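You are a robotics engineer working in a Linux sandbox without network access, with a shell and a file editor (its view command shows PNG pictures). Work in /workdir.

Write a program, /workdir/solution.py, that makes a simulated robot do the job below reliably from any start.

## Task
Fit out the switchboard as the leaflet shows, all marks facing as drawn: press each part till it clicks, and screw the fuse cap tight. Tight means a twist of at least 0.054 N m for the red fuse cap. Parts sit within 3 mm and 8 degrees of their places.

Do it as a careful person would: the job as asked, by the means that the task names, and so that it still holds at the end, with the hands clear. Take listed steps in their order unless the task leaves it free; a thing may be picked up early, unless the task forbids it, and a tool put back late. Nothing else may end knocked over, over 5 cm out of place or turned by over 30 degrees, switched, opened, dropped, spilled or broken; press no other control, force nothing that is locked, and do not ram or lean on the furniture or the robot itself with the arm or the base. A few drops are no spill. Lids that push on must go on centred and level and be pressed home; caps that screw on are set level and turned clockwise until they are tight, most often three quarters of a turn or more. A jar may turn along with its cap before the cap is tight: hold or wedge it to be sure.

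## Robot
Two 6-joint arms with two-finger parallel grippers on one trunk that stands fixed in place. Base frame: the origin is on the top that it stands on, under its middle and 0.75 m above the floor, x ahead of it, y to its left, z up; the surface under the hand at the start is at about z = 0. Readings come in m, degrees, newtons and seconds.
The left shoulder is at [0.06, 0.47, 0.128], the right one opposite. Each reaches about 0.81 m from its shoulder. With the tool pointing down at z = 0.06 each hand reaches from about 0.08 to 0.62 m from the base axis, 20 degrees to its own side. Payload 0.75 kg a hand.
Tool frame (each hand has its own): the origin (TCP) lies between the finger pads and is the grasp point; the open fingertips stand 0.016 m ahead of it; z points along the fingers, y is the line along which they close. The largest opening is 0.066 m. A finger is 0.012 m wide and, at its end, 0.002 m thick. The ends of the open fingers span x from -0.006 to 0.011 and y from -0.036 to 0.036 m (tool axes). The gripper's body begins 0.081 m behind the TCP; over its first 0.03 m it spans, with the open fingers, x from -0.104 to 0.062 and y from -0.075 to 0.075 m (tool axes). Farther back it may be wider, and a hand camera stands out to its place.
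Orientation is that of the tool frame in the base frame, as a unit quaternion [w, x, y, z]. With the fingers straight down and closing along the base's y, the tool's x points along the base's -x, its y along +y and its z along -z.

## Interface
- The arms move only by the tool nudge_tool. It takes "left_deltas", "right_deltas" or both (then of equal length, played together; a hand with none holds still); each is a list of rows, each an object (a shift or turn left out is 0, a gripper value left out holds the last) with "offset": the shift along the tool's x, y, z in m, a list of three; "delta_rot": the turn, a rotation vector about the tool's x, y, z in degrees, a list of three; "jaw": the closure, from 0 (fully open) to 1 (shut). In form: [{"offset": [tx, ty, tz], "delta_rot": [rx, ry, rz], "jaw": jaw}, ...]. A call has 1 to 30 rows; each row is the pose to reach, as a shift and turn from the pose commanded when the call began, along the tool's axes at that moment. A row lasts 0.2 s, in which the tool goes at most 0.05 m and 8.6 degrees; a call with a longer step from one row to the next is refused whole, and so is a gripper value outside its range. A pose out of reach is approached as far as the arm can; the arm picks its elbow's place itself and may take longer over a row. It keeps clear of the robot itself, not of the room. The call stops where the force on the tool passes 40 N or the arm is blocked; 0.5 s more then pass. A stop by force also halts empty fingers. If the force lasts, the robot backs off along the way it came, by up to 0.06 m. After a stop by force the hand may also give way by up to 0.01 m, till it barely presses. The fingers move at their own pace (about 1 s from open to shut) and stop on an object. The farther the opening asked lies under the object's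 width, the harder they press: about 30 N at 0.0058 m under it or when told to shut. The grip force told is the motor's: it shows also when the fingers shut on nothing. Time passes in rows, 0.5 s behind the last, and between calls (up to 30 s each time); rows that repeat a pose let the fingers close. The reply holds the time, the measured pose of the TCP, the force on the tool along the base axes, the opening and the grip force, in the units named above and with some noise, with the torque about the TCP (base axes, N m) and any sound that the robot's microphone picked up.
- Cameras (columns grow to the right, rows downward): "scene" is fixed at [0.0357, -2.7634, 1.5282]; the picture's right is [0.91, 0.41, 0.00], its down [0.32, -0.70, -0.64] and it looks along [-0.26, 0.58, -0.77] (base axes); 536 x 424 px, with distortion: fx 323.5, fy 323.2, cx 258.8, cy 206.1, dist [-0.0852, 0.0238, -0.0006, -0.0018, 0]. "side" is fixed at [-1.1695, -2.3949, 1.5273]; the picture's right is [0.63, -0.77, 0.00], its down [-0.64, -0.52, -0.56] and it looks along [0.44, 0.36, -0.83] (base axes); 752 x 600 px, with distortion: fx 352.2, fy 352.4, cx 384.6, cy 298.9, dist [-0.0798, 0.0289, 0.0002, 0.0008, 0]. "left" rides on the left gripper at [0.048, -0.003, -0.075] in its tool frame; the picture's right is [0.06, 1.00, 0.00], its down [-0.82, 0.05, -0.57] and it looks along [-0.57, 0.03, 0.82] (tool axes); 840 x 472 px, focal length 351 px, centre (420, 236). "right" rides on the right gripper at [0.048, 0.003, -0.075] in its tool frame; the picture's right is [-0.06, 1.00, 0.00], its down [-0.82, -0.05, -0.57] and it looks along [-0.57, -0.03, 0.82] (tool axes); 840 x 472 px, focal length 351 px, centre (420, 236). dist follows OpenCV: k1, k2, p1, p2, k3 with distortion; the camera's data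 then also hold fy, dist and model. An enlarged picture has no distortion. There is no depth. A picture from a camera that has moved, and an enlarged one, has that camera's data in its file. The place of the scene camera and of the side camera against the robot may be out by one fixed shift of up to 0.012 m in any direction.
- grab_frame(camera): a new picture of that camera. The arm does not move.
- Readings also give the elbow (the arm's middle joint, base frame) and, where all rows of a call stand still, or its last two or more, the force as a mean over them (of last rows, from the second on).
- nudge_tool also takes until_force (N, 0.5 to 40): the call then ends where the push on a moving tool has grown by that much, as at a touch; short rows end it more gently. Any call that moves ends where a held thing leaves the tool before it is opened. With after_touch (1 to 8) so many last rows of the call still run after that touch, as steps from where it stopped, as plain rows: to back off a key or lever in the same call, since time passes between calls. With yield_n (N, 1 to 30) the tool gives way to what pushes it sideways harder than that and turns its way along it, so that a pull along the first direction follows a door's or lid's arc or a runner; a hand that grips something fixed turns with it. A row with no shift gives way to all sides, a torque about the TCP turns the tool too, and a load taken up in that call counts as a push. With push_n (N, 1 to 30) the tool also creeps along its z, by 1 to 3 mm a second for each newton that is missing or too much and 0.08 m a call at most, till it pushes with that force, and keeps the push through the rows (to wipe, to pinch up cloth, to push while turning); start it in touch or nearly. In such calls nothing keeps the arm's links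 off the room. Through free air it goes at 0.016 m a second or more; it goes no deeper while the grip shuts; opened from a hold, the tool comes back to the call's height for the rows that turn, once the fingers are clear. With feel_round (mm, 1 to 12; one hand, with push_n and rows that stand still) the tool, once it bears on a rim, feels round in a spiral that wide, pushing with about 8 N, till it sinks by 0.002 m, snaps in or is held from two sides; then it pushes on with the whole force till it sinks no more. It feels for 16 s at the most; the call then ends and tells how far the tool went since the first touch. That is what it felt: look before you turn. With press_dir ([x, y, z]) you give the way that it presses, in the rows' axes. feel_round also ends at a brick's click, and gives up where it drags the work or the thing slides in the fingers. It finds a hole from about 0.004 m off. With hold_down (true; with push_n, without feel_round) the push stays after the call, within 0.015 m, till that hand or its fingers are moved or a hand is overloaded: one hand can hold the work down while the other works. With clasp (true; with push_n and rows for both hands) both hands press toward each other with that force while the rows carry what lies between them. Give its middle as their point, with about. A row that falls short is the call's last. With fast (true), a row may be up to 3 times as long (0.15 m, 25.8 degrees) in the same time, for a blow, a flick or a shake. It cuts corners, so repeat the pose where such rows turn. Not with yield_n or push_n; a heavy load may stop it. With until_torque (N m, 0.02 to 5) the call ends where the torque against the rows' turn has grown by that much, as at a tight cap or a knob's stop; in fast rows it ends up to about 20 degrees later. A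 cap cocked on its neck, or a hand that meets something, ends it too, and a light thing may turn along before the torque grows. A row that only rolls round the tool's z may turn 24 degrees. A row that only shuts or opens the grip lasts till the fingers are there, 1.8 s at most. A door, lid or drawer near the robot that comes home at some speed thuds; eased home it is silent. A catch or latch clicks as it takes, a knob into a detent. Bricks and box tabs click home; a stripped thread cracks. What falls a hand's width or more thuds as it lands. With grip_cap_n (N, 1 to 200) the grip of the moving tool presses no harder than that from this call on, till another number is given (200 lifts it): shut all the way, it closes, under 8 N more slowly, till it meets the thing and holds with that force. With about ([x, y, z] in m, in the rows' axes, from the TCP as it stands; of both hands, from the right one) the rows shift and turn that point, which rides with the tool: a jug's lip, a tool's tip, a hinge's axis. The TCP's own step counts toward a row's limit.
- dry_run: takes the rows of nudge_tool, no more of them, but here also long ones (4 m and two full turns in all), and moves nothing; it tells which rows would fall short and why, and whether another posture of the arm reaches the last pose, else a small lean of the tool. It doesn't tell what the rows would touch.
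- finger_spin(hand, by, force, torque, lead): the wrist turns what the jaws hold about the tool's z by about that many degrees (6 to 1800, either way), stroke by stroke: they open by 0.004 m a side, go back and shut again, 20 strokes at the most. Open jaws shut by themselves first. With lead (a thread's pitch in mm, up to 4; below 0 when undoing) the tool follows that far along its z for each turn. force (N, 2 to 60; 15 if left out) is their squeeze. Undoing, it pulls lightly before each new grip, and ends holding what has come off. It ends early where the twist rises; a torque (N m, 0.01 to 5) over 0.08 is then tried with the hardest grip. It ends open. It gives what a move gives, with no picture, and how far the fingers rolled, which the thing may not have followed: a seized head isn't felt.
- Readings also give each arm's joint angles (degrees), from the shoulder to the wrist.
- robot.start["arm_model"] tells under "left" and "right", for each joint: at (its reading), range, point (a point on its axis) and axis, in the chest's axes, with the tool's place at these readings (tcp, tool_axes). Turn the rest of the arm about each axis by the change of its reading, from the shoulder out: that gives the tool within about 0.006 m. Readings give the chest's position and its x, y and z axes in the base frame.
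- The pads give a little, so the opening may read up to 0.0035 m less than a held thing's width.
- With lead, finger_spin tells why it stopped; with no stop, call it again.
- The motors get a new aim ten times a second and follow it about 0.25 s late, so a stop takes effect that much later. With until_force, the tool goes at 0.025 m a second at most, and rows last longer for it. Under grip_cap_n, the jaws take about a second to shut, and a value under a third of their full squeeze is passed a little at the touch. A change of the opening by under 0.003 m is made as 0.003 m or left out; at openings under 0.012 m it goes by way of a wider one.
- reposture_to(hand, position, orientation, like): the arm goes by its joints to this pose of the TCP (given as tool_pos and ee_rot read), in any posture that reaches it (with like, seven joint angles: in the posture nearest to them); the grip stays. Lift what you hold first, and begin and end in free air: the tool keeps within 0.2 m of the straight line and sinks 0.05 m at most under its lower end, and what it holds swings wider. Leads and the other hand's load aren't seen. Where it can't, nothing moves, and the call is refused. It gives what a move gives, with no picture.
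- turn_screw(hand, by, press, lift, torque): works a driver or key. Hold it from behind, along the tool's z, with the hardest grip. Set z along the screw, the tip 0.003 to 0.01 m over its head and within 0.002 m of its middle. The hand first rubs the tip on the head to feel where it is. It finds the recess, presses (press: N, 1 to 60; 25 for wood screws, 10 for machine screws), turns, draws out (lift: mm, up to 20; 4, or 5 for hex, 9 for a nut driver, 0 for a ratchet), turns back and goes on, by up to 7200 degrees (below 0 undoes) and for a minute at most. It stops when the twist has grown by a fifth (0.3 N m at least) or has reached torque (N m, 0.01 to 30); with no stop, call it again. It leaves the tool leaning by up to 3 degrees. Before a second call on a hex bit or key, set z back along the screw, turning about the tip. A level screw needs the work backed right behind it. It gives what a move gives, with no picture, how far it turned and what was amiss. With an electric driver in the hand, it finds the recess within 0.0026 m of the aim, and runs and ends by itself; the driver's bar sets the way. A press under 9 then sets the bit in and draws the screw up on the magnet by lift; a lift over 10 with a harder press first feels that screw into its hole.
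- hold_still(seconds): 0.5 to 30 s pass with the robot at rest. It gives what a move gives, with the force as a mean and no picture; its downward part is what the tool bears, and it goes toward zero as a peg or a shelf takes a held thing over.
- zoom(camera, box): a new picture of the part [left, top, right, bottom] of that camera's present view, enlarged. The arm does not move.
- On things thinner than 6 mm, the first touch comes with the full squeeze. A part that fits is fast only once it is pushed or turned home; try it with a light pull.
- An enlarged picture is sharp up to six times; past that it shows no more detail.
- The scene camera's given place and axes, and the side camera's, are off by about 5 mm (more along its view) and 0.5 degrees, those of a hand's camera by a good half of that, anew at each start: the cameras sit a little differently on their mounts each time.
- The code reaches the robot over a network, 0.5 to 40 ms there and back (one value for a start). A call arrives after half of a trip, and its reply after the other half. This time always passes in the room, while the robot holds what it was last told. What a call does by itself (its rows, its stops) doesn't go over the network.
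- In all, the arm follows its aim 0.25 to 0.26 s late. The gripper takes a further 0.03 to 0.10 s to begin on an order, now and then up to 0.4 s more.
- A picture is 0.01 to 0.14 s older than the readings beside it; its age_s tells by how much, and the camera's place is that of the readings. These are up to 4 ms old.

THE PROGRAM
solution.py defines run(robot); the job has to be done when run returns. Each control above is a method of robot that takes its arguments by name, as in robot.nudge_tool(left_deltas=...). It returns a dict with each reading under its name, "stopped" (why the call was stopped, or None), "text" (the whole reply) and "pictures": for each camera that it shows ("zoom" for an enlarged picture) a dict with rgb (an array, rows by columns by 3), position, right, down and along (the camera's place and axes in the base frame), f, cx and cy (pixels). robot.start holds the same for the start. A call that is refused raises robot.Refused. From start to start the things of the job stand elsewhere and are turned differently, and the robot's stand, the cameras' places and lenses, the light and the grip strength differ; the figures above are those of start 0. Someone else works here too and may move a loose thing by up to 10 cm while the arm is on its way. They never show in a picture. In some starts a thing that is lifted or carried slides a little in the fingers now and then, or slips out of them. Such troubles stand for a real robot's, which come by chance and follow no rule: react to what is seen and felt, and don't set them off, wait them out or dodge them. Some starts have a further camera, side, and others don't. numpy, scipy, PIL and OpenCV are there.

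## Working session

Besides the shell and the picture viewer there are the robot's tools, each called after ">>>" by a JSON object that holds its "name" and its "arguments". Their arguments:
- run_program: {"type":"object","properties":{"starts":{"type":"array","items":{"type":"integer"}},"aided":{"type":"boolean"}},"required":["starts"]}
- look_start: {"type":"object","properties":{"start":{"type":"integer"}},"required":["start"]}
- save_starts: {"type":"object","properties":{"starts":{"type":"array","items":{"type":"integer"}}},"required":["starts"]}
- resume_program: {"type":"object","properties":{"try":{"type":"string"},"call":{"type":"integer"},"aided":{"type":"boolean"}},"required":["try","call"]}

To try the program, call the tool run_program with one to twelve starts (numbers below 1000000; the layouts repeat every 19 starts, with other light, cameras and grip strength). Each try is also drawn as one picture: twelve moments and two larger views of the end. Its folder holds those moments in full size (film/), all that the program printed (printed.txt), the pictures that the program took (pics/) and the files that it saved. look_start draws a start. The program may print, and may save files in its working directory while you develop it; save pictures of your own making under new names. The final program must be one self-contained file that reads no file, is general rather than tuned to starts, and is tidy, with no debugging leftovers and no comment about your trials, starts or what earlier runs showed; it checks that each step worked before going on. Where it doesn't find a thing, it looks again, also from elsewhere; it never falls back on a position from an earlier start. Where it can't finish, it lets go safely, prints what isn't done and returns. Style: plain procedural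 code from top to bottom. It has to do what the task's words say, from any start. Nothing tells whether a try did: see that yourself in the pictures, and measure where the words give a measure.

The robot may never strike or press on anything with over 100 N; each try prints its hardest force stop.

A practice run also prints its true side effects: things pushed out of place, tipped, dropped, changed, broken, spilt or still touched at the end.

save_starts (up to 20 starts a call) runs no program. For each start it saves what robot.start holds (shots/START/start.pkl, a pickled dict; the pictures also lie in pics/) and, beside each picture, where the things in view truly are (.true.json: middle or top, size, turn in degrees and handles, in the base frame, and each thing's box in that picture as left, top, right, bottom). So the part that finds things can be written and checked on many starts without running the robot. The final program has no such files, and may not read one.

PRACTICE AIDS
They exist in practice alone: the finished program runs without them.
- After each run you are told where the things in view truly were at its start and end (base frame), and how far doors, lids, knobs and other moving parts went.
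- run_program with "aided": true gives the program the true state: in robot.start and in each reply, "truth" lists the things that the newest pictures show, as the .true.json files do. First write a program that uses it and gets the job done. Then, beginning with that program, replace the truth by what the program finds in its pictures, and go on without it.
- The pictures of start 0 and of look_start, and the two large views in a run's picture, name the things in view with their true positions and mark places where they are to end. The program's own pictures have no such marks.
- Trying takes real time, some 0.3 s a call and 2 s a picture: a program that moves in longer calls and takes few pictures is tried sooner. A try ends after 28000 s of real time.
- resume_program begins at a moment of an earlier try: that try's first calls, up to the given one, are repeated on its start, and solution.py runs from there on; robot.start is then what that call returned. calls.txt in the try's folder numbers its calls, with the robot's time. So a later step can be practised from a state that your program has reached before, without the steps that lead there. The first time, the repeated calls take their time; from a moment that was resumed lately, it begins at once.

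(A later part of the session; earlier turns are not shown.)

>>> {"name": "run_program", "arguments": {"starts": [100,101,102,103,104,105,106,107,108,109,110,111]}}

```text
start 100: the program ran to its end; ended at 1658 s after 830 calls; force stops 0; side effects: none; picture: runs/022_start100/film.png
truly, at the start (base frame, m): ceramic fuse link middle [0.264, 0.285, 0.028], turned -90.0 degrees; white switch middle [0.206, 0.062, 0.023], turned -81.0 degrees; white switch middle [0.254, -0.343, 0.016], turned -89.0 degrees; white switch middle [0.486, -0.209, 0.023], turned -52.0 degrees; white switch middle [0.207, -0.11, 0.022], turned -179.0 degrees; white switch middle [0.459, -0.079, 0.023], turned -21.0 degrees; white switch middle [0.425, -0.191, 0.023], turned 166.0 degrees; fan regulator middle [0.479, 0.16, 0.032], turned -88.0 degrees; orange pilot lamp middle [0.331, -0.323, 0.023], turned -161.0 degrees; black fuse holder middle [0.274, -0.266, 0.023], turned -117.0 degrees; grey blank middle [0.21, -0.228, 0.023], turned 37.0 degrees; green bell push middle [0.28, -0.157, 0.023], turned -106.0 degrees; blue charging port middle [0.498, -0.138, 0.023], turned 117.0 degrees; red switch middle [0.376, -0.111, 0.023], turned -37.0 degrees; three-pin outlet middle [0.463, 0.08, 0.027], turned 72.0 degrees; gold cover frame middle [0.394, 0.395, 0.03], turned -90.0 degrees
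truly, at the end (base frame, m): white switch middle [0.372, 0.19, 0.056], turned -89.0 degrees; white switch middle [0.372, 0.077, 0.056], turned -89.0 degrees; white switch middle [0.372, 0.099, 0.056], turned -89.0 degrees; white switch middle [0.372, 0.167, 0.056], turned -89.0 degrees; white switch middle [0.372, 0.145, 0.056], turned -89.0 degrees; white switch middle [0.372, 0.122, 0.056], turned -89.0 degrees; fan regulator middle [0.372, 0.043, 0.058], turned -90.0 degrees; orange pilot lamp middle [0.294, 0.19, 0.055], turned -90.0 degrees; black fuse holder middle [0.294, 0.167, 0.058], turned -92.0 degrees; grey blank middle [0.294, 0.145, 0.054], turned 91.0 degrees; green bell push middle [0.294, 0.122, 0.055], turned -90.0 degrees; blue charging port middle [0.294, 0.099, 0.054], turned -89.0 degrees; red switch middle [0.294, 0.077, 0.056], turned -90.0 degrees; three-pin outlet middle [0.294, 0.043, 0.053], turned -90.0 degrees; gold cover frame middle [0.333, 0.111, 0.06], turned -90.0 degrees; red fuse cap middle [0.294, 0.167, 0.082], turned -84.0 degrees
All parts are fitted and the fuse cap is tight.

start 101: the program did not end by itself; ended at 1422 s after 731 calls; force stops 0; side effects: none; picture: runs/022_start101/film.png
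truly, at the start (base frame, m): white switch middle [0.183, -0.037, 0.017], turned -178.0 degrees; white switch middle [0.501, -0.223, 0.023], turned 37.0 degrees; white switch middle [0.408, -0.125, 0.023], turned -82.0 degrees; white switch middle [0.473, -0.093, 0.023], turned 14.0 degrees; white switch middle [0.297, -0.134, 0.023], turned -80.0 degrees; fan regulator middle [0.467, 0.133, 0.032], turned -22.0 degrees; orange pilot lamp middle [0.509, -0.299, 0.023], turned -145.0 degrees; black fuse holder middle [0.343, -0.258, 0.023], turned 27.0 degrees; grey blank middle [0.275, -0.321, 0.023], turned -23.0 degrees; green bell push middle [0.27, -0.049, 0.023], turned -155.0 degrees; red switch middle [0.335, -0.058, 0.023], turned 7.0 degrees; three-pin outlet middle [0.46, 0.029, 0.027], turned 55.0 degrees; gold cover frame middle [0.394, 0.395, 0.03], turned -90.0 degrees; teak switchboard case middle [0.334, 0.11, 0.034], turned -90.0 degrees; switchboard job board middle [0.359, 0.11, 0.016], turned -90.0 degrees; switchboard leaflet middle [0.632, 0.135, 0.133], turned -90.0 degrees
truly, at the end (base frame, m): white switch middle [0.373, 0.077, 0.055], turned -90.0 degrees; white switch middle [0.372, 0.099, 0.056], turned -90.0 degrees; white switch middle [0.372, 0.144, 0.056], turned -90.0 degrees; white switch middle [0.372, 0.122, 0.056], turned -90.0 degrees; fan regulator middle [0.372, 0.043, 0.058], turned -90.0 degrees; orange pilot lamp middle [0.294, 0.19, 0.054], turned -89.0 degrees; black fuse holder middle [0.294, 0.167, 0.058], turned -89.0 degrees; grey blank middle [0.294, 0.144, 0.054], turned 91.0 degrees; green bell push middle [0.294, 0.122, 0.055], turned -90.0 degrees; blue charging port middle [0.295, 0.099, 0.054], turned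 -90.0 degrees; red switch middle [0.295, 0.077, 0.056], turned -90.0 degrees; three-pin outlet middle [0.294, 0.043, 0.053], turned -90.0 degrees; gold cover frame middle [0.333, 0.11, 0.06], turned -90.0 degrees; teak switchboard case middle [0.333, 0.11, 0.034], turned -90.0 degrees; switchboard job board middle [0.359, 0.11, 0.016], turned -90.0 degrees; switchboard leaflet middle [0.632, 0.135, 0.133], turned -90.0 degrees
truly, parts that move: mailer left inner wall turns from 90 (shut) to 0 (open) degrees: -0 at the start, -0 to -0 on the way, -0 at the end

start 102: the program ran to its end; ended at 1758 s after 872 calls; force stops 0; side effects: none; picture: runs/022_start102/film.png
truly, at the start (base frame, m): white switch middle [0.219, -0.121, 0.023], turned -30.0 degrees; white switch middle [0.315, -0.28, 0.023], turned 24.0 degrees; white switch middle [0.212, -0.252, 0.023], turned 145.0 degrees; white switch middle [0.287, -0.356, 0.023], turned 88.0 degrees; white switch middle [0.461, -0.163, 0.023], turned -17.0 degrees; white switch middle [0.229, -0.356, 0.023], turned -82.0 degrees; fan regulator middle [0.459, 0.134, 0.032], turned 112.0 degrees; orange pilot lamp middle [0.213, -0.024, 0.023], turned 105.0 degrees; black fuse holder middle [0.402, -0.358, 0.023], turned -116.0 degrees; grey blank middle [0.471, -0.41, 0.023], turned 33.0 degrees; green bell push middle [0.271, -0.41, 0.023], turned -163.0 degrees; blue charging port middle [0.473, -0.262, 0.023], turned -172.0 degrees; red switch middle [0.345, -0.206, 0.023], turned -172.0 degrees; three-pin outlet middle [0.479, -0.04, 0.027], turned -3.0 degrees; gold cover frame middle [0.394, 0.295, 0.03], turned -90.0 degrees; red fuse cap middle [0.272, 0.378, 0.022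], turned -16.0 degrees
truly, at the end (base frame, m): ceramic fuse link middle [0.294, 0.066, 0.072], turned -104.0 degrees; white switch middle [0.372, 0.089, 0.056], turned -89.0 degrees; white switch middle [0.372, 0.021, 0.056], turned -90.0 degrees; white switch middle [0.372, 0.044, 0.056], turned -89.0 degrees; white switch middle [0.373, -0.024, 0.056], turned -90.0 degrees; white switch middle [0.372, 0.066, 0.056], turned -90.0 degrees; white switch middle [0.373, -0.001, 0.055], turned -89.0 degrees; fan regulator middle [0.372, -0.058, 0.058], turned -90.0 degrees; orange pilot lamp middle [0.294, 0.089, 0.054], turned -90.0 degrees; black fuse holder middle [0.295, 0.066, 0.057], turned -92.0 degrees; grey blank middle [0.294, 0.044, 0.054], turned -90.0 degrees; green bell push middle [0.294, 0.021, 0.054], turned -90.0 degrees; blue charging port middle [0.295, -0.001, 0.054], turned 90.0 degrees; red switch middle [0.295, -0.024, 0.055], turned -90.0 degrees; three-pin outlet middle [0.294, -0.058, 0.053], turned -90.0 degrees; gold cover frame middle [0.333, 0.01, 0.06], turned 90.0 degrees
All parts are fitted and the fuse cap is tight.

start 103: the program ran to its end; ended at 1893 s after 952 calls; force stops 0; side effects: none; picture: runs/022_start103/film.png
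truly, at the start (base frame, m): ceramic fuse link middle [0.264, 0.235, 0.028], turned -90.0 degrees; white switch middle [0.24, -0.399, 0.016], turned -68.0 degrees; white switch middle [0.17, -0.238, 0.015], turned 169.0 degrees; white switch middle [0.503, -0.292, 0.023], turned 120.0 degrees; white switch middle [0.421, -0.281, 0.023], turned 112.0 degrees; white switch middle [0.454, -0.076, 0.023], turned -28.0 degrees; white switch middle [0.332, -0.231, 0.023], turned 108.0 degrees; fan regulator middle [0.462, 0.156, 0.032], turned -59.0 degrees; orange pilot lamp middle [0.332, -0.318, 0.023], turned 38.0 degrees; black fuse holder middle [0.526, -0.349, 0.015], turned 0.0 degrees; grey blank middle [0.408, -0.185, 0.023], turned 97.0 degrees; green bell push middle [0.218, -0.319, 0.023], turned -120.0 degrees; blue charging port middle [0.479, -0.207, 0.023], turned -68.0 degrees; red switch middle [0.354, -0.095, 0.023], turned 77.0 degrees; three-pin outlet middle [0.479, 0.01, 0.027], turned -3.0 degrees; gold cover frame middle [0.394, 0.345, 0.03], turned -90.0 degrees
truly, at the end (base frame, m): white switch middle [0.373, 0.049, 0.056], turned -90.0 degrees; white switch middle [0.373, 0.026, 0.056], turned -90.0 degrees; white switch middle [0.373, 0.072, 0.055], turned -90.0 degrees; white switch middle [0.372, 0.094, 0.056], turned -89.0 degrees; white switch middle [0.372, 0.139, 0.056], turned -89.0 degrees; white switch middle [0.372, 0.117, 0.056], turned -89.0 degrees; fan regulator middle [0.373, -0.008, 0.058], turned -90.0 degrees; orange pilot lamp middle [0.294, 0.139, 0.054], turned 91.0 degrees; black fuse holder middle [0.295, 0.117, 0.058], turned -92.0 degrees; grey blank middle [0.295, 0.094, 0.054], turned -90.0 degrees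; green bell push middle [0.295, 0.072, 0.055], turned 91.0 degrees; blue charging port middle [0.295, 0.049, 0.054], turned -90.0 degrees; red switch middle [0.295, 0.026, 0.055], turned -90.0 degrees; three-pin outlet middle [0.295, -0.008, 0.053], turned -90.0 degrees; gold cover frame middle [0.334, 0.06, 0.06], turned -90.0 degrees; red fuse cap middle [0.294, 0.117, 0.081], turned -141.0 degrees
All parts are fitted and the fuse cap is tight.

start 104: the program ran to its end; ended at 1724 s after 888 calls; force stops 0; side effects: none; picture: runs/022_start104/film.png
truly, at the start (base frame, m): white switch middle [0.21, 0.212, 0.023], turned -131.0 degrees; white switch middle [0.211, -0.189, 0.023], turned -88.0 degrees; white switch middle [0.316, -0.14, 0.023], turned -122.0 degrees; white switch middle [0.527, -0.143, 0.018], turned -16.0 degrees; white switch middle [0.425, -0.077, 0.023], turned -93.0 degrees; white switch middle [0.492, -0.344, 0.016], turned -91.0 degrees; fan regulator middle [0.466, 0.241, 0.032], turned -178.0 degrees; orange pilot lamp middle [0.243, -0.284, 0.023], turned 151.0 degrees; black fuse holder middle [0.518, -0.285, 0.021], turned 0.0 degrees; grey blank middle [0.279, -0.05, 0.023], turned -2.0 degrees; green bell push middle [0.381, -0.353, 0.011], turned -85.0 degrees; blue charging port middle [0.439, -0.14, 0.027], turned -89.0 degrees; red switch middle [0.359, -0.08, 0.029], turned 89.0 degrees; three-pin outlet middle [0.451, 0.099, 0.027], turned -83.0 degrees; gold cover frame middle [0.394, 0.395, 0.03], turned -90.0 degrees; red fuse cap middle [0.209, 0.36, 0.022], turned -148.0 degrees
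truly, at the end (base frame, m): white switch middle [0.372, 0.189, 0.056], turned -90.0 degrees; white switch middle [0.373, 0.121, 0.056], turned -89.0 degrees; white switch middle [0.372, 0.144, 0.056], turned -89.0 degrees; white switch middle [0.373, 0.098, 0.056], turned -90.0 degrees; white switch middle [0.372, 0.166, 0.056], turned -90.0 degrees; white switch middle [0.372, 0.076, 0.056], turned -90.0 degrees; fan regulator middle [0.372, 0.042, 0.058], turned -90.0 degrees; orange pilot lamp middle [0.294, 0.189, 0.054], turned -90.0 degrees; black fuse holder middle [0.294, 0.166, 0.057], turned 88.0 degrees; grey blank middle [0.294, 0.144, 0.054], turned -90.0 degrees; green bell push middle [0.294, 0.121, 0.055], turned 90.0 degrees; blue charging port middle [0.295, 0.099, 0.054], turned 90.0 degrees; red switch middle [0.295, 0.076, 0.056], turned -90.0 degrees; three-pin outlet middle [0.295, 0.042, 0.053], turned -90.0 degrees; gold cover frame middle [0.333, 0.11, 0.06], turned 90.0 degrees; red fuse cap middle [0.295, 0.166, 0.081], turned -123.0 degrees
All parts are fitted and the fuse cap is tight.

start 105: the program ran to its end; ended at 1067 s after 468 calls; force stops 0; side effects: none; picture: runs/022_start105/film.png
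truly, at the start (base frame, m): white switch middle [0.501, -0.341, 0.023], turned -131.0 degrees; white switch middle [0.528, -0.406, 0.018], turned 0.0 degrees; white switch middle [0.184, -0.294, 0.011], turned -179.0 degrees; white switch middle [0.281, -0.233, 0.023], turned -61.0 degrees; white switch middle [0.488, -0.163, 0.023], turned 6.0 degrees; white switch middle [0.265, -0.34, 0.023], turned -29.0 degrees; fan regulator middle [0.461, 0.04, 0.032], turned -42.0 degrees; orange pilot lamp middle [0.187, -0.089, 0.017], turned -164.0 degrees; black fuse holder middle [0.341, -0.406, 0.023], turned 141.0 degrees; grey blank middle [0.455, -0.41, 0.023], turned 20.0 degrees; green bell push middle [0.192, -0.373, 0.019], turned 165.0 degrees; blue charging port middle [0.421, -0.238, 0.023], turned 24.0 degrees; red switch middle [0.359, -0.18, 0.029], turned 89.0 degrees; three-pin outlet middle [0.469, 0.133, 0.027], turned -55.0 degrees; gold cover frame middle [0.394, 0.295, 0.03], turned -90.0 degrees; red fuse cap middle [0.188, 0.169, 0.01], turned 148.0 degrees
truly, at the end (base frame, m): ceramic fuse link middle [0.264, 0.185, 0.028], turned -90.0 degrees; white switch middle [0.501, -0.341, 0.023], turned -131.0 degrees; white switch middle [0.372, 0.045, 0.056], turned -89.0 degrees; white switch middle [0.134, 0.047, 0.017], turned -10.0 degrees; white switch middle [0.372, 0.067, 0.056], turned -89.0 degrees; white switch middle [0.372, 0.09, 0.056], turned -89.0 degrees; white switch middle [0.265, -0.34, 0.023], turned -29.0 degrees; fan regulator middle [0.461, 0.04, 0.032], turned -42.0 degrees; orange pilot lamp middle [0.187, -0.089, 0.017], turned -164.0 degrees; black fuse holder middle [0.341, -0.406, 0.023], turned 141.0 degrees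; grey blank middle [0.455, -0.41, 0.023], turned 20.0 degrees; green bell push middle [0.192, -0.373, 0.019], turned 165.0 degrees; blue charging port middle [0.421, -0.238, 0.023], turned 24.0 degrees; red switch middle [0.359, -0.18, 0.029], turned 89.0 degrees; three-pin outlet middle [0.469, 0.133, 0.027], turned -55.0 degrees; gold cover frame middle [0.394, 0.295, 0.03], turned -90.0 degrees
Not done: white switch, white switch, white switch, regulator, lamp, fuse holder, blank, bell push, charging port, red switch, outlet, cover, fuse link, fuse cap, knob

start 106: the program ran to its end; ended at 2159 s after 1011 calls; force stops 0; side effects: none; picture: runs/022_start106/film.png
truly, at the start (base frame, m): white switch middle [0.223, -0.102, 0.023], turned -86.0 degrees; white switch middle [0.236, -0.19, 0.023], turned -144.0 degrees; white switch middle [0.531, -0.136, 0.018], turned 16.0 degrees; white switch middle [0.348, -0.277, 0.023], turned 86.0 degrees; white switch middle [0.486, -0.016, 0.023], turned -98.0 degrees; white switch middle [0.354, -0.361, 0.015], turned -70.0 degrees; fan regulator middle [0.47, 0.169, 0.032], turned -170.0 degrees; black fuse holder middle [0.496, -0.251, 0.023], turned 1.0 degrees; grey blank middle [0.288, -0.287, 0.023], turned -36.0 degrees; green bell push middle [0.427, -0.362, 0.016], turned -109.0 degrees; blue charging port middle [0.317, -0.172, 0.023], turned -132.0 degrees; red switch middle [0.388, -0.089, 0.023], turned -144.0 degrees; three-pin outlet middle [0.465, 0.079, 0.027], turned -82.0 degrees; gold cover frame middle [0.394, 0.395, 0.03], turned -90.0 degrees; teak switchboard case middle [0.334, 0.11, 0.034], turned -90.0 degrees; switchboard job board middle [0.359, 0.11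, 0.016], turned -90.0 degrees
truly, at the end (base frame, m): ceramic fuse link middle [0.264, 0.285, 0.028], turned -90.0 degrees; white switch middle [0.372, 0.19, 0.056], turned -89.0 degrees; white switch middle [0.372, 0.145, 0.056], turned -89.0 degrees; white switch middle [0.372, 0.167, 0.056], turned -89.0 degrees; white switch middle [0.372, 0.099, 0.056], turned -89.0 degrees; white switch middle [0.372, 0.122, 0.056], turned -89.0 degrees; white switch middle [0.372, 0.077, 0.056], turned -89.0 degrees; fan regulator middle [0.372, 0.043, 0.058], turned -90.0 degrees; orange pilot lamp middle [0.294, 0.19, 0.054], turned -90.0 degrees; black fuse holder middle [0.294, 0.167, 0.058], turned 91.0 degrees; grey blank middle [0.294, 0.145, 0.054], turned -89.0 degrees; green bell push middle [0.294, 0.122, 0.055], turned -90.0 degrees; blue charging port middle [0.294, 0.099, 0.054], turned -90.0 degrees; red switch middle [0.294, 0.077, 0.056], turned -89.0 degrees; three-pin outlet middle [0.294, 0.043, 0.053], turned -90.0 degrees; gold cover frame middle [0.332, 0.121, 0.067], turned -90.0 degrees
Not done: cover, fuse link, fuse cap, knob

start 107: the program did not end by itself; ended at 1426 s after 744 calls; force stops 0; side effects: none; picture: runs/022_start107/film.png
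truly, at the start (base frame, m): white switch middle [0.339, -0.313, 0.023], turned 167.0 degrees; white switch middle [0.21, -0.343, 0.023], turned 27.0 degrees; white switch middle [0.385, -0.356, 0.023], turned -3.0 degrees; white switch middle [0.207, -0.137, 0.023], turned -124.0 degrees; white switch middle [0.427, -0.197, 0.023], turned -71.0 degrees; white switch middle [0.498, -0.42, 0.023], turned 151.0 degrees; fan regulator middle [0.466, 0.101, 0.032], turned 85.0 degrees; orange pilot lamp middle [0.506, -0.271, 0.023], turned 52.0 degrees; black fuse holder middle [0.252, -0.446, 0.018], turned -80.0 degrees; grey blank middle [0.333, -0.443, 0.017], turned -81.0 degrees; green bell push middle [0.206, -0.414, 0.023], turned 167.0 degrees; blue charging port middle [0.35, -0.245, 0.023], turned 33.0 degrees; red switch middle [0.359, -0.18, 0.029], turned 89.0 degrees; three-pin outlet middle [0.451, -0.138, 0.027], turned -4.0 degrees; gold cover frame middle [0.394, 0.295, 0.03], turned -90.0 degrees; red fuse cap middle [0.219, 0.214, 0.022], turned 148.0 degrees
truly, at the end (base frame, m): white switch middle [0.372, 0.044, 0.056], turned -90.0 degrees; white switch middle [0.373, 0.021, 0.056], turned -90.0 degrees; white switch middle [0.373, -0.001, 0.056], turned -90.0 degrees; white switch middle [0.372, 0.089, 0.056], turned -89.0 degrees; white switch middle [0.372, 0.067, 0.055], turned -90.0 degrees; white switch middle [0.372, -0.024, 0.056], turned -90.0 degrees; fan regulator middle [0.372, -0.058, 0.058], turned -90.0 degrees; orange pilot lamp middle [0.294, 0.089, 0.054], turned -90.0 degrees; black fuse holder middle [0.294, 0.067, 0.058], turned -90.0 degrees; grey blank middle [0.294, 0.044, 0.054], turned -90.0 degrees; green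 bell push middle [0.294, 0.021, 0.055], turned -90.0 degrees; blue charging port middle [0.295, -0.001, 0.054], turned -90.0 degrees; red switch middle [0.294, -0.024, 0.056], turned -90.0 degrees; three-pin outlet middle [0.294, -0.058, 0.053], turned -90.0 degrees; gold cover frame middle [0.333, 0.01, 0.06], turned -90.0 degrees; red fuse cap middle [0.219, 0.214, 0.022], turned 148.0 degrees

start 108: the program ran to its end; ended at 1679 s after 833 calls; force stops 0; side effects: none; picture: runs/022_start108/film.png
truly, at the start (base frame, m): white switch middle [0.214, 0.084, 0.023], turned -43.0 degrees; white switch middle [0.347, -0.332, 0.023], turned -116.0 degrees; white switch middle [0.215, -0.082, 0.023], turned 9.0 degrees; white switch middle [0.261, -0.36, 0.023], turned 85.0 degrees; white switch middle [0.446, 0.155, 0.023], turned -165.0 degrees; white switch middle [0.489, -0.261, 0.023], turned -7.0 degrees; fan regulator middle [0.461, 0.05, 0.032], turned 60.0 degrees; orange pilot lamp middle [0.218, -0.185, 0.023], turned 139.0 degrees; black fuse holder middle [0.291, -0.09, 0.023], turned 111.0 degrees; grey blank middle [0.184, -0.352, 0.017], turned 123.0 degrees; green bell push middle [0.325, -0.244, 0.023], turned 23.0 degrees; blue charging port middle [0.25, -0.25, 0.023], turned -68.0 degrees; red switch middle [0.359, -0.13, 0.029], turned 89.0 degrees; three-pin outlet middle [0.467, -0.062, 0.027], turned 0.0 degrees; gold cover frame middle [0.394, 0.345, 0.03], turned -90.0 degrees; red fuse cap middle [0.232, 0.263, 0.022], turned 54.0 degrees
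truly, at the end (base frame, m): white switch middle [0.372, 0.117, 0.056], turned -89.0 degrees; white switch middle [0.372, 0.049, 0.056], turned -89.0 degrees; white switch middle [0.372, 0.094, 0.056], turned -89.0 degrees; white switch middle [0.372, 0.027, 0.056], turned -90.0 degrees; white switch middle [0.372, 0.14, 0.056], turned -90.0 degrees; white switch middle [0.372, 0.072, 0.056], turned -89.0 degrees; fan regulator middle [0.373, -0.007, 0.058], turned -90.0 degrees; orange pilot lamp middle [0.294, 0.14, 0.054], turned -90.0 degrees; black fuse holder middle [0.294, 0.117, 0.058], turned 88.0 degrees; grey blank middle [0.294, 0.094, 0.054], turned -90.0 degrees; green bell push middle [0.294, 0.072, 0.055], turned 90.0 degrees; blue charging port middle [0.295, 0.049, 0.054], turned 90.0 degrees; red switch middle [0.295, 0.026, 0.056], turned -90.0 degrees; three-pin outlet middle [0.294, -0.007, 0.053], turned -90.0 degrees; gold cover frame middle [0.333, 0.06, 0.06], turned -90.0 degrees; red fuse cap middle [0.294, 0.117, 0.081], turned 165.0 degrees
All parts are fitted and the fuse cap is tight.

start 109: the program ran to its end; ended at 1677 s after 874 calls; force stops 0; side effects: none; picture: runs/022_start109/film.png
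truly, at the start (base frame, m): ceramic fuse link middle [0.264, 0.285, 0.028], turned -90.0 degrees; white switch middle [0.189, 0.173, 0.016], turned 174.0 degrees; white switch middle [0.274, -0.077, 0.023], turned 23.0 degrees; white switch middle [0.527, -0.29, 0.019], turned -15.0 degrees; white switch middle [0.328, -0.348, 0.011], turned 88.0 degrees; white switch middle [0.421, -0.104, 0.023], turned -166.0 degrees; white switch middle [0.273, -0.185, 0.023], turned 135.0 degrees; fan regulator middle [0.479, 0.16, 0.032], turned -88.0 degrees; orange pilot lamp middle [0.175, -0.102, 0.015], turned 175.0 degrees; black fuse holder middle [0.527, -0.155, 0.019], turned 15.0 degrees; grey blank middle [0.528, -0.224, 0.015], turned 0.0 degrees; green bell push middle [0.232, -0.259, 0.023], turned -166.0 degrees; blue charging port middle [0.41, -0.314, 0.023], turned 40.0 degrees; red switch middle [0.359, -0.08, 0.029], turned 89.0 degrees; three-pin outlet middle [0.479, 0.06, 0.027], turned -3.0 degrees; gold cover frame middle [0.394, 0.395, 0.03], turned -90.0 degrees
truly, at the end (base frame, m): white switch middle [0.372, 0.166, 0.056], turned -89.0 degrees; white switch middle [0.372, 0.189, 0.056], turned -89.0 degrees; white switch middle [0.373, 0.076, 0.056], turned -89.0 degrees; white switch middle [0.372, 0.099, 0.056], turned -90.0 degrees; white switch middle [0.372, 0.121, 0.056], turned -90.0 degrees; white switch middle [0.372, 0.144, 0.056], turned -89.0 degrees; fan regulator middle [0.373, 0.042, 0.058], turned -90.0 degrees; orange pilot lamp middle [0.294, 0.189, 0.055], turned -90.0 degrees; black fuse holder middle [0.294, 0.166, 0.058], turned -92.0 degrees; grey blank middle [0.294, 0.144, 0.054], turned -89.0 degrees; green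 bell push middle [0.294, 0.121, 0.055], turned -90.0 degrees; blue charging port middle [0.295, 0.099, 0.054], turned -90.0 degrees; red switch middle [0.295, 0.076, 0.055], turned -89.0 degrees; three-pin outlet middle [0.295, 0.042, 0.053], turned -89.0 degrees; gold cover frame middle [0.334, 0.11, 0.06], turned -89.0 degrees; red fuse cap middle [0.294, 0.166, 0.081], turned 74.0 degrees
All parts are fitted and the fuse cap is tight.

start 110: the program ran to its end; ended at 1811 s after 923 calls; force stops 0; side effects: none; picture: runs/022_start110/film.png
truly, at the start (base frame, m): ceramic fuse link middle [0.264, 0.185, 0.028], turned -90.0 degrees; white switch middle [0.303, -0.253, 0.023], turned -159.0 degrees; white switch middle [0.382, -0.429, 0.023], turned -26.0 degrees; white switch middle [0.407, -0.231, 0.023], turned -174.0 degrees; white switch middle [0.479, -0.285, 0.023], turned 99.0 degrees; white switch middle [0.488, -0.189, 0.023], turned -29.0 degrees; white switch middle [0.247, -0.235, 0.023], turned 17.0 degrees; fan regulator middle [0.48, 0.078, 0.032], turned -91.0 degrees; orange pilot lamp middle [0.22, -0.025, 0.023], turned 173.0 degrees; black fuse holder middle [0.408, -0.367, 0.023], turned 70.0 degrees; grey blank middle [0.482, -0.445, 0.017], turned -90.0 degrees; green bell push middle [0.187, -0.33, 0.011], turned 0.0 degrees; blue charging port middle [0.269, -0.415, 0.023], turned -33.0 degrees; red switch middle [0.359, -0.18, 0.029], turned 89.0 degrees; three-pin outlet middle [0.479, -0.04, 0.027], turned -3.0 degrees; gold cover frame middle [0.394, 0.295, 0.03], turned -90.0 degrees
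truly, at the end (base frame, m): white switch middle [0.373, 0.022, 0.056], turned -90.0 degrees; white switch middle [0.373, -0.023, 0.056], turned -89.0 degrees; white switch middle [0.372, 0.067, 0.056], turned -89.0 degrees; white switch middle [0.373, -0.001, 0.056], turned -90.0 degrees; white switch middle [0.372, 0.09, 0.056], turned -90.0 degrees; white switch middle [0.373, 0.045, 0.056], turned -90.0 degrees; fan regulator middle [0.373, -0.057, 0.058], turned -91.0 degrees; orange pilot lamp middle [0.294, 0.09, 0.054], turned 90.0 degrees; black fuse holder middle [0.295, 0.067, 0.057], turned -91.0 degrees; grey blank middle [0.295, 0.045, 0.054], turned -90.0 degrees; green bell push middle [0.295, 0.022, 0.054], turned 91.0 degrees; blue charging port middle [0.295, -0.001, 0.054], turned -90.0 degrees; red switch middle [0.295, -0.023, 0.056], turned -90.0 degrees; three-pin outlet middle [0.295, -0.057, 0.053], turned -90.0 degrees; gold cover frame middle [0.334, 0.011, 0.06], turned -90.0 degrees; red fuse cap middle [0.294, 0.067, 0.081], turned 160.0 degrees
All parts are fitted and the fuse cap is tight.

start 111: the program ran to its end; ended at 1924 s after 948 calls; force stops 0; side effects: none; picture: runs/022_start111/film.png
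truly, at the start (base frame, m): white switch middle [0.384, -0.241, 0.023], turned -134.0 degrees; white switch middle [0.496, -0.372, 0.023], turned -28.0 degrees; white switch middle [0.351, -0.332, 0.023], turned 6.0 degrees; white switch middle [0.236, -0.238, 0.023], turned 169.0 degrees; white switch middle [0.475, -0.189, 0.023], turned 142.0 degrees; white switch middle [0.233, -0.314, 0.023], turned 90.0 degrees; fan regulator middle [0.484, 0.127, 0.032], turned 99.0 degrees; orange pilot lamp middle [0.211, -0.086, 0.023], turned -83.0 degrees; black fuse holder middle [0.43, -0.418, 0.023], turned -114.0 degrees; grey blank middle [0.22, -0.15, 0.023], turned -30.0 degrees; green bell push middle [0.404, -0.323, 0.023], turned 126.0 degrees; blue charging port middle [0.207, -0.392, 0.022], turned 172.0 degrees; red switch middle [0.38, -0.168, 0.023], turned -176.0 degrees; three-pin outlet middle [0.479, -0.04, 0.027], turned -3.0 degrees; gold cover frame middle [0.394, 0.295, 0.03], turned -90.0 degrees; red fuse cap middle [0.219, 0.382, 0.022], turned 49.0 degrees
truly, at the end (base frame, m): ceramic fuse link middle [0.293, 0.068, 0.072], turned -93.0 degrees; white switch middle [0.371, 0.045, 0.056], turned -90.0 degrees; white switch middle [0.371, -0.023, 0.056], turned -91.0 degrees; white switch middle [0.372, 0.0, 0.056], turned -90.0 degrees; white switch middle [0.372, 0.068, 0.056], turned -89.0 degrees; white switch middle [0.371, 0.091, 0.056], turned -89.0 degrees; white switch middle [0.372, 0.023, 0.056], turned -90.0 degrees; fan regulator middle [0.372, -0.056, 0.058], turned -90.0 degrees; orange pilot lamp middle [0.293, 0.09, 0.054], turned -89.0 degrees; black fuse holder middle [0.294, 0.068, 0.057], turned -92.0 degrees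; grey blank middle [0.294, 0.045, 0.054], turned -90.0 degrees; green bell push middle [0.294, 0.023, 0.054], turned 90.0 degrees; blue charging port middle [0.294, 0.0, 0.054], turned -90.0 degrees; red switch middle [0.294, -0.023, 0.056], turned -90.0 degrees; three-pin outlet middle [0.294, -0.056, 0.053], turned -90.0 degrees; gold cover frame middle [0.333, 0.011, 0.06], turned -90.0 degrees
All parts are fitted and the fuse cap is tight.
```

```bash
cd /workdir; for s in 101 107; do ls runs/022_start$s | tr '\n' ' '; echo; cat runs/022_start$s/printed.txt | tail -5; tail -4 runs/022_start$s/calls.txt | cut -c1-300; ls -la --time-style=full-iso runs/022_start$s | tail -12 | cut -c24-; done; ls -la --time-style=full-iso runs/022_start*/notes.txt | cut -c24-; ls -la runs/022_start100/log.pkl; du -sh runs; df -h /workdir | tail -1
```

```text
calls.txt film film.png pics printed.txt solution.py state_112.pkl state_145.pkl state_162.pkl state_193.pkl state_227.pkl state_268.pkl state_314.pkl state_363.pkl state_386.pkl state_438.pkl state_487.pkl state_521.pkl state_574.pkl state_613.pkl state_653.pkl state_706.pkl state_731.pkl 
728 1418.3 s nudge_tool
729 1419.7 s nudge_tool
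730 1420.4 s reposture_to
731 1422.3 s nudge_tool
nt   43799 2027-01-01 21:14:21.736148263 +0000 state_268.pkl
nt   43958 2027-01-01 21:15:48.628103003 +0000 state_314.pkl
nt   44117 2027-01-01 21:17:22.626171586 +0000 state_363.pkl
nt   44276 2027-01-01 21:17:56.508706621 +0000 state_386.pkl
nt   44435 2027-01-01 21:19:28.527742018 +0000 state_438.pkl
nt   44594 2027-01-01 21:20:54.258533847 +0000 state_487.pkl
nt   44753 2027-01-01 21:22:15.315917714 +0000 state_521.pkl
nt   44912 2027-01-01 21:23:59.343819029 +0000 state_574.pkl
nt   45071 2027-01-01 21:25:12.591103601 +0000 state_613.pkl
nt   45230 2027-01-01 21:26:13.335561989 +0000 state_653.pkl
nt   45389 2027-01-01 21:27:28.795827863 +0000 state_706.pkl
nt   45915 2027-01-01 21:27:58.887410395 +0000 state_731.pkl
calls.txt film film.png pics printed.txt solution.py state_109.pkl state_145.pkl state_188.pkl state_238.pkl state_280.pkl state_331.pkl state_371.pkl state_408.pkl state_451.pkl state_487.pkl state_535.pkl state_584.pkl state_619.pkl state_674.pkl state_696.pkl state_721.pkl state_744.pkl 
741 1421.5 s nudge_tool
742 1422.8 s nudge_tool
743 1423.6 s reposture_to
744 1425.5 s nudge_tool
nt   43253 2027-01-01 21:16:26.563724807 +0000 state_331.pkl
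nt   43412 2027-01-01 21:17:42.692545468 +0000 state_371.pkl
nt   43571 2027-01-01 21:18:54.799093173 +0000 state_408.pkl
nt   43730 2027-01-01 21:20:01.131808982 +0000 state_451.pkl
nt   43889 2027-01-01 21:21:24.299931914 +0000 state_487.pkl
nt   44048 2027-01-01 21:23:00.547816549 +0000 state_535.pkl
nt   44207 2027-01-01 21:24:30.235820332 +0000 state_584.pkl
nt   44366 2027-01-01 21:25:27.658480468 +0000 state_619.pkl
nt   44525 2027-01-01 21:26:40.500046778 +0000 state_674.pkl
nt   44684 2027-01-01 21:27:21.456158992 +0000 state_696.pkl
nt   44843 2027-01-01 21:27:53.379828900 +0000 state_721.pkl
nt   45369 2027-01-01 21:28:28.491830381 +0000 state_744.pkl
t 59038 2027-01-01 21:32:08.635504329 +0000 runs/022_start100/notes.txt
t 18314 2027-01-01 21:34:31.201836250 +0000 runs/022_start102/notes.txt
t 19136 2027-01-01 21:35:44.390670759 +0000 runs/022_start103/notes.txt
t 18128 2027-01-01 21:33:44.385927065 +0000 runs/022_start104/notes.txt
t  8959 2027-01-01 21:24:35.419782364 +0000 runs/022_start105/notes.txt
t 18496 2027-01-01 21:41:20.060587478 +0000 runs/022_start106/notes.txt
t 18328 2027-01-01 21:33:15.583935574 +0000 runs/022_start108/notes.txt
t 17330 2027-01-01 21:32:55.025103059 +0000 runs/022_start109/notes.txt
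t 19063 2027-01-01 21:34:43.562461521 +0000 runs/022_start110/notes.txt
t 68845 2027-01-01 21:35:34.587116687 +0000 runs/022_start111/notes.txt
-rw-r--r-- 1 agent agent 12736205 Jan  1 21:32 runs/022_start100/log.pkl
3.4G	runs
/dev/vda        252G  5.0G   77G   7% /
```

```bash
cd /workdir && awk '$1>=230' runs/022_start105/notes.txt | grep -v ' clue ' | cut -c1-150 | tail -60
```

```text
303 639 review nothing [-148.7 -304.5   10.4] #341
303 639 search near [-148.7 -304.5   10.4]
311 654 found white switch [-148.6 -304.9   10.8] t84 d9.2 0.60 [17] #350
321 675 plan white switch right 45.00 59.00 False
323 682 review nothing [-148.6 -304.9   10.8] #368
323 682 search near [-148.6 -304.9   10.8]
331 699 found white switch [-148.8 -304.7   10.4] t84 d1.8 0.57 [76] #377
331 699 plan white switch right 45.00 59.00 False
333 705 review white switch [-147.4 -303.7   14.6] t68 d1.7 0.36 [58] #380
333 705 search near [-148.8 -304.7   10.4]
341 720 found white switch [-148.7 -304.6   10.7] t84 d3.6 0.65 [81] #389
341 720 plan white switch right 45.00 59.00 False
343 726 review nothing [-148.7 -304.6   10.7] #392
343 726 search near [-148.7 -304.6   10.7]
351 742 found white switch [-148.6 -304.5   10.8] t84 d5.2 0.65 [19] #401
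353 750 plan white switch right 45.00 59.00 False
355 759 review nothing [-148.6 -304.5   10.8] #407
355 759 search near [-148.6 -304.5   10.8]
363 775 found white switch [-148.8 -304.8   10.4] t85 d1.7 0.61 [75] #416
363 775 plan white switch right 45.00 59.00 False
365 783 review white switch [-147.7 -304.1   14.4] t68 d1.3 0.38 [83] #419
365 783 search near [-148.8 -304.8   10.4]
373 799 found white switch [-148.6 -304.3   10.6] t84 d5.4 0.70 [22] #428
373 799 plan white switch right 45.00 59.00 False
375 807 review nothing [-148.6 -304.3   10.6] #431
375 807 search near [-148.6 -304.3   10.6]
383 824 found white switch [-148.7 -304.5   10.7] t84 d4.5 0.71 [26] #440
399 857 plan white switch right 45.00 59.00 False
401 866 review nothing [-148.7 -304.5   10.7] #467
401 866 search near [-148.7 -304.5   10.7]
409 883 found white switch [-148.6 -304.3   10.4] t84 d3.8 0.68 [65] #476
409 883 plan white switch right 45.00 59.00 False
411 891 review white switch [-147.5 -303.5   14.8] t68 d1.4 0.35 [54] #479
411 891 plan white switch right 45.00 59.00 False
413 901 review white switch [-149.1 -304.2   10.4] t85 d1.7 0.69 [127] #482
413 901 plan white switch right 45.00 59.00 False
415 912 review nothing [-149.1 -304.2   10.4] #485
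415 912 search near [-149.1 -304.2   10.4]
423 927 found white switch [-148.5 -304.6   10.8] t84 d3.6 0.60 [16] #494
423 927 plan white switch right 45.00 59.00 False
425 937 review nothing [-148.5 -304.6   10.8] #497
425 937 search near [-148.5 -304.6   10.8]
433 955 found white switch [-148.7 -304.2   10.3] t84 d5.3 0.62 [78] #506
433 955 plan white switch right 45.00 59.00 False
435 962 review white switch [-147.9 -303.8   14.7] t68 d0.9 0.36 [72] #509
435 962 plan white switch right 45.00 59.00 False
437 973 review white switch [-148.9 -304.1   10.5] t85 d1.1 0.71 [141] #512
437 973 plan white switch right 45.00 59.00 False
439 984 review white switch [-147.9 -304.2   14.7] t68 d1.1 0.37 [121] #515
439 984 plan white switch right 45.00 59.00 False
441 994 review white switch [-148.6 -304.3   10.4] t85 d0.8 0.71 [171] #518
441 994 plan white switch right 45.00 59.00 False
443 1006 review white switch [-148.2 -303.8   14.4] t68 d0.7 0.37 [130] #521
449 1023 at grasp [0.5 0.1 0.2] [-1.1 -1.  -1. ]
450 1025 gripped 44.00 32.70
453 1033 in hand [ 0.9  1.  -1.   2.4 19.4 -1.6] 0.47 7.90 #532
455 1035 in hand [ 0.5  0.8 -0.3  2.5 18.9 -1.5] 0.53 8.32 #535
457 1039 set down [0.2 0.3 1.9] [-1.  -2.5  0.3] 44.00
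463 1054 final #544
466 1062 final #548
```

```bash
cd /workdir && sed -n '/==== cover/,$p' runs/022_start106/notes.txt | grep -v ' clue ' | cut -c1-150 | head -40
```

```text
810 1745 checkpoint ==== cover
810 1745 plan cover left 32 46.00 True
812 1752 review cover [ 59.6 285.6  29.6] t0 d0.5 0.67 [] #920
815 1757 at grasp [ 0.2 -0.2 -0. ] [-0.5 -0.7 -0.5]
816 1758 gripped 30.70 32.40
819 1763 in hand [-2.   0.  -0.  -0.   0.5  0.1] 0.56 2.70 #928
820 1763 case [-2.7  2.5  0.6  0.  -0.  -0.1] 0.44 #930
826 1771 hover [ 0.1  0.5 -0.3] [-0.9  0.6 -2.4] [-52.4  21.1  87.2  -1.1  71.7  39.4]
827 1773 down [ 0.7 -0.4  0.7] [-1.2  2.2 -0.6]
828 1790    !! nudge_tool None ['the left tool went since the first touch: [0.0001, 0.0015, -0.0011]']
828 1790    !! felt [ 1.4  0.2 -1.2] [ 3.9 -0.9 11.1]
836 1802 tips [0.1 0.1 6.8] [-1.   1.9  3.4]
837 1806 pressed [-0.   0.9  6.4] [-0.9  1.6 32.4] 0
842 1814 tips [1.1 0.2 6.8] [-0.4  2.4  4.1]
843 1817 pressed [0.5 1.  6.7] [ 0.3  1.2 32.7] 0
850 1827 tips [ 1.  -0.2  6.9] [ 1.2 -1.4  6.8]
851 1831 pressed [0.8 0.5 6.7] [-1.1  1.6 31. ] 0
854 1835 plan cover left 32 39.00 True
856 1836 review cover [-1.3 10.6 66.6] t3 d8.2 0.56 [] #967
856 1836 plan cover left 32 46.00 True
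858 1838 review cover [-1.2 10.9 66.7] t4 d0.3 0.54 [] #970
864 1846 at grasp [ 1.1 -0.6  3.6] [ 1.  -0.1  7.2]
865 1848 gripped 0.00 24.50
865 1848    !! grasp failed
867 1851 search near [-1.2 10.9 66.7]
873 1860    !! searching bench for cover
909 1942    !! searching bench for cover
945 2016 found fuse link [-70.2 174.9  28. ] t0 d1.1 0.60 [] #1059
949 2026 found knob [-129.2   87.3   20.2] t0 d1.0 0.61 [] #1065
951 2032 found fuse cap [-175.9  -27.1    9.9] t90 d1.1 0.62 [] #1068
953 2037    !! searching bench for cover
989 2110 found fuse link [-71.1 175.5  28. ] t0 d1.2 0.57 [] #1108
995 2121 found knob [-129.3   87.5   20.1] t0 d2.7 0.61 [] #1117
999 2131 found fuse cap [-176.   -27.9    9.7] t90 d1.9 0.69 [] #1123
1007 2152 final #1134
1009 2155 final #1137
```

```bash
cd /workdir && ls && wc -l src/* && ls tries 2>/dev/null | tail -30
```

```text
dev
lsthings.py
mk.sh
pics
runs
shots
solution.py
src
src_020
src_old
start0
tile.py
v
   76 src/1_geometry.py
  106 src/2_shapes.py
  162 src/3_arms.py
  193 src/4_vision.py
  236 src/5_motion.py
  358 src/6_finding.py
  143 src/7_handling.py
  437 src/8_job.py
 1711 total
```

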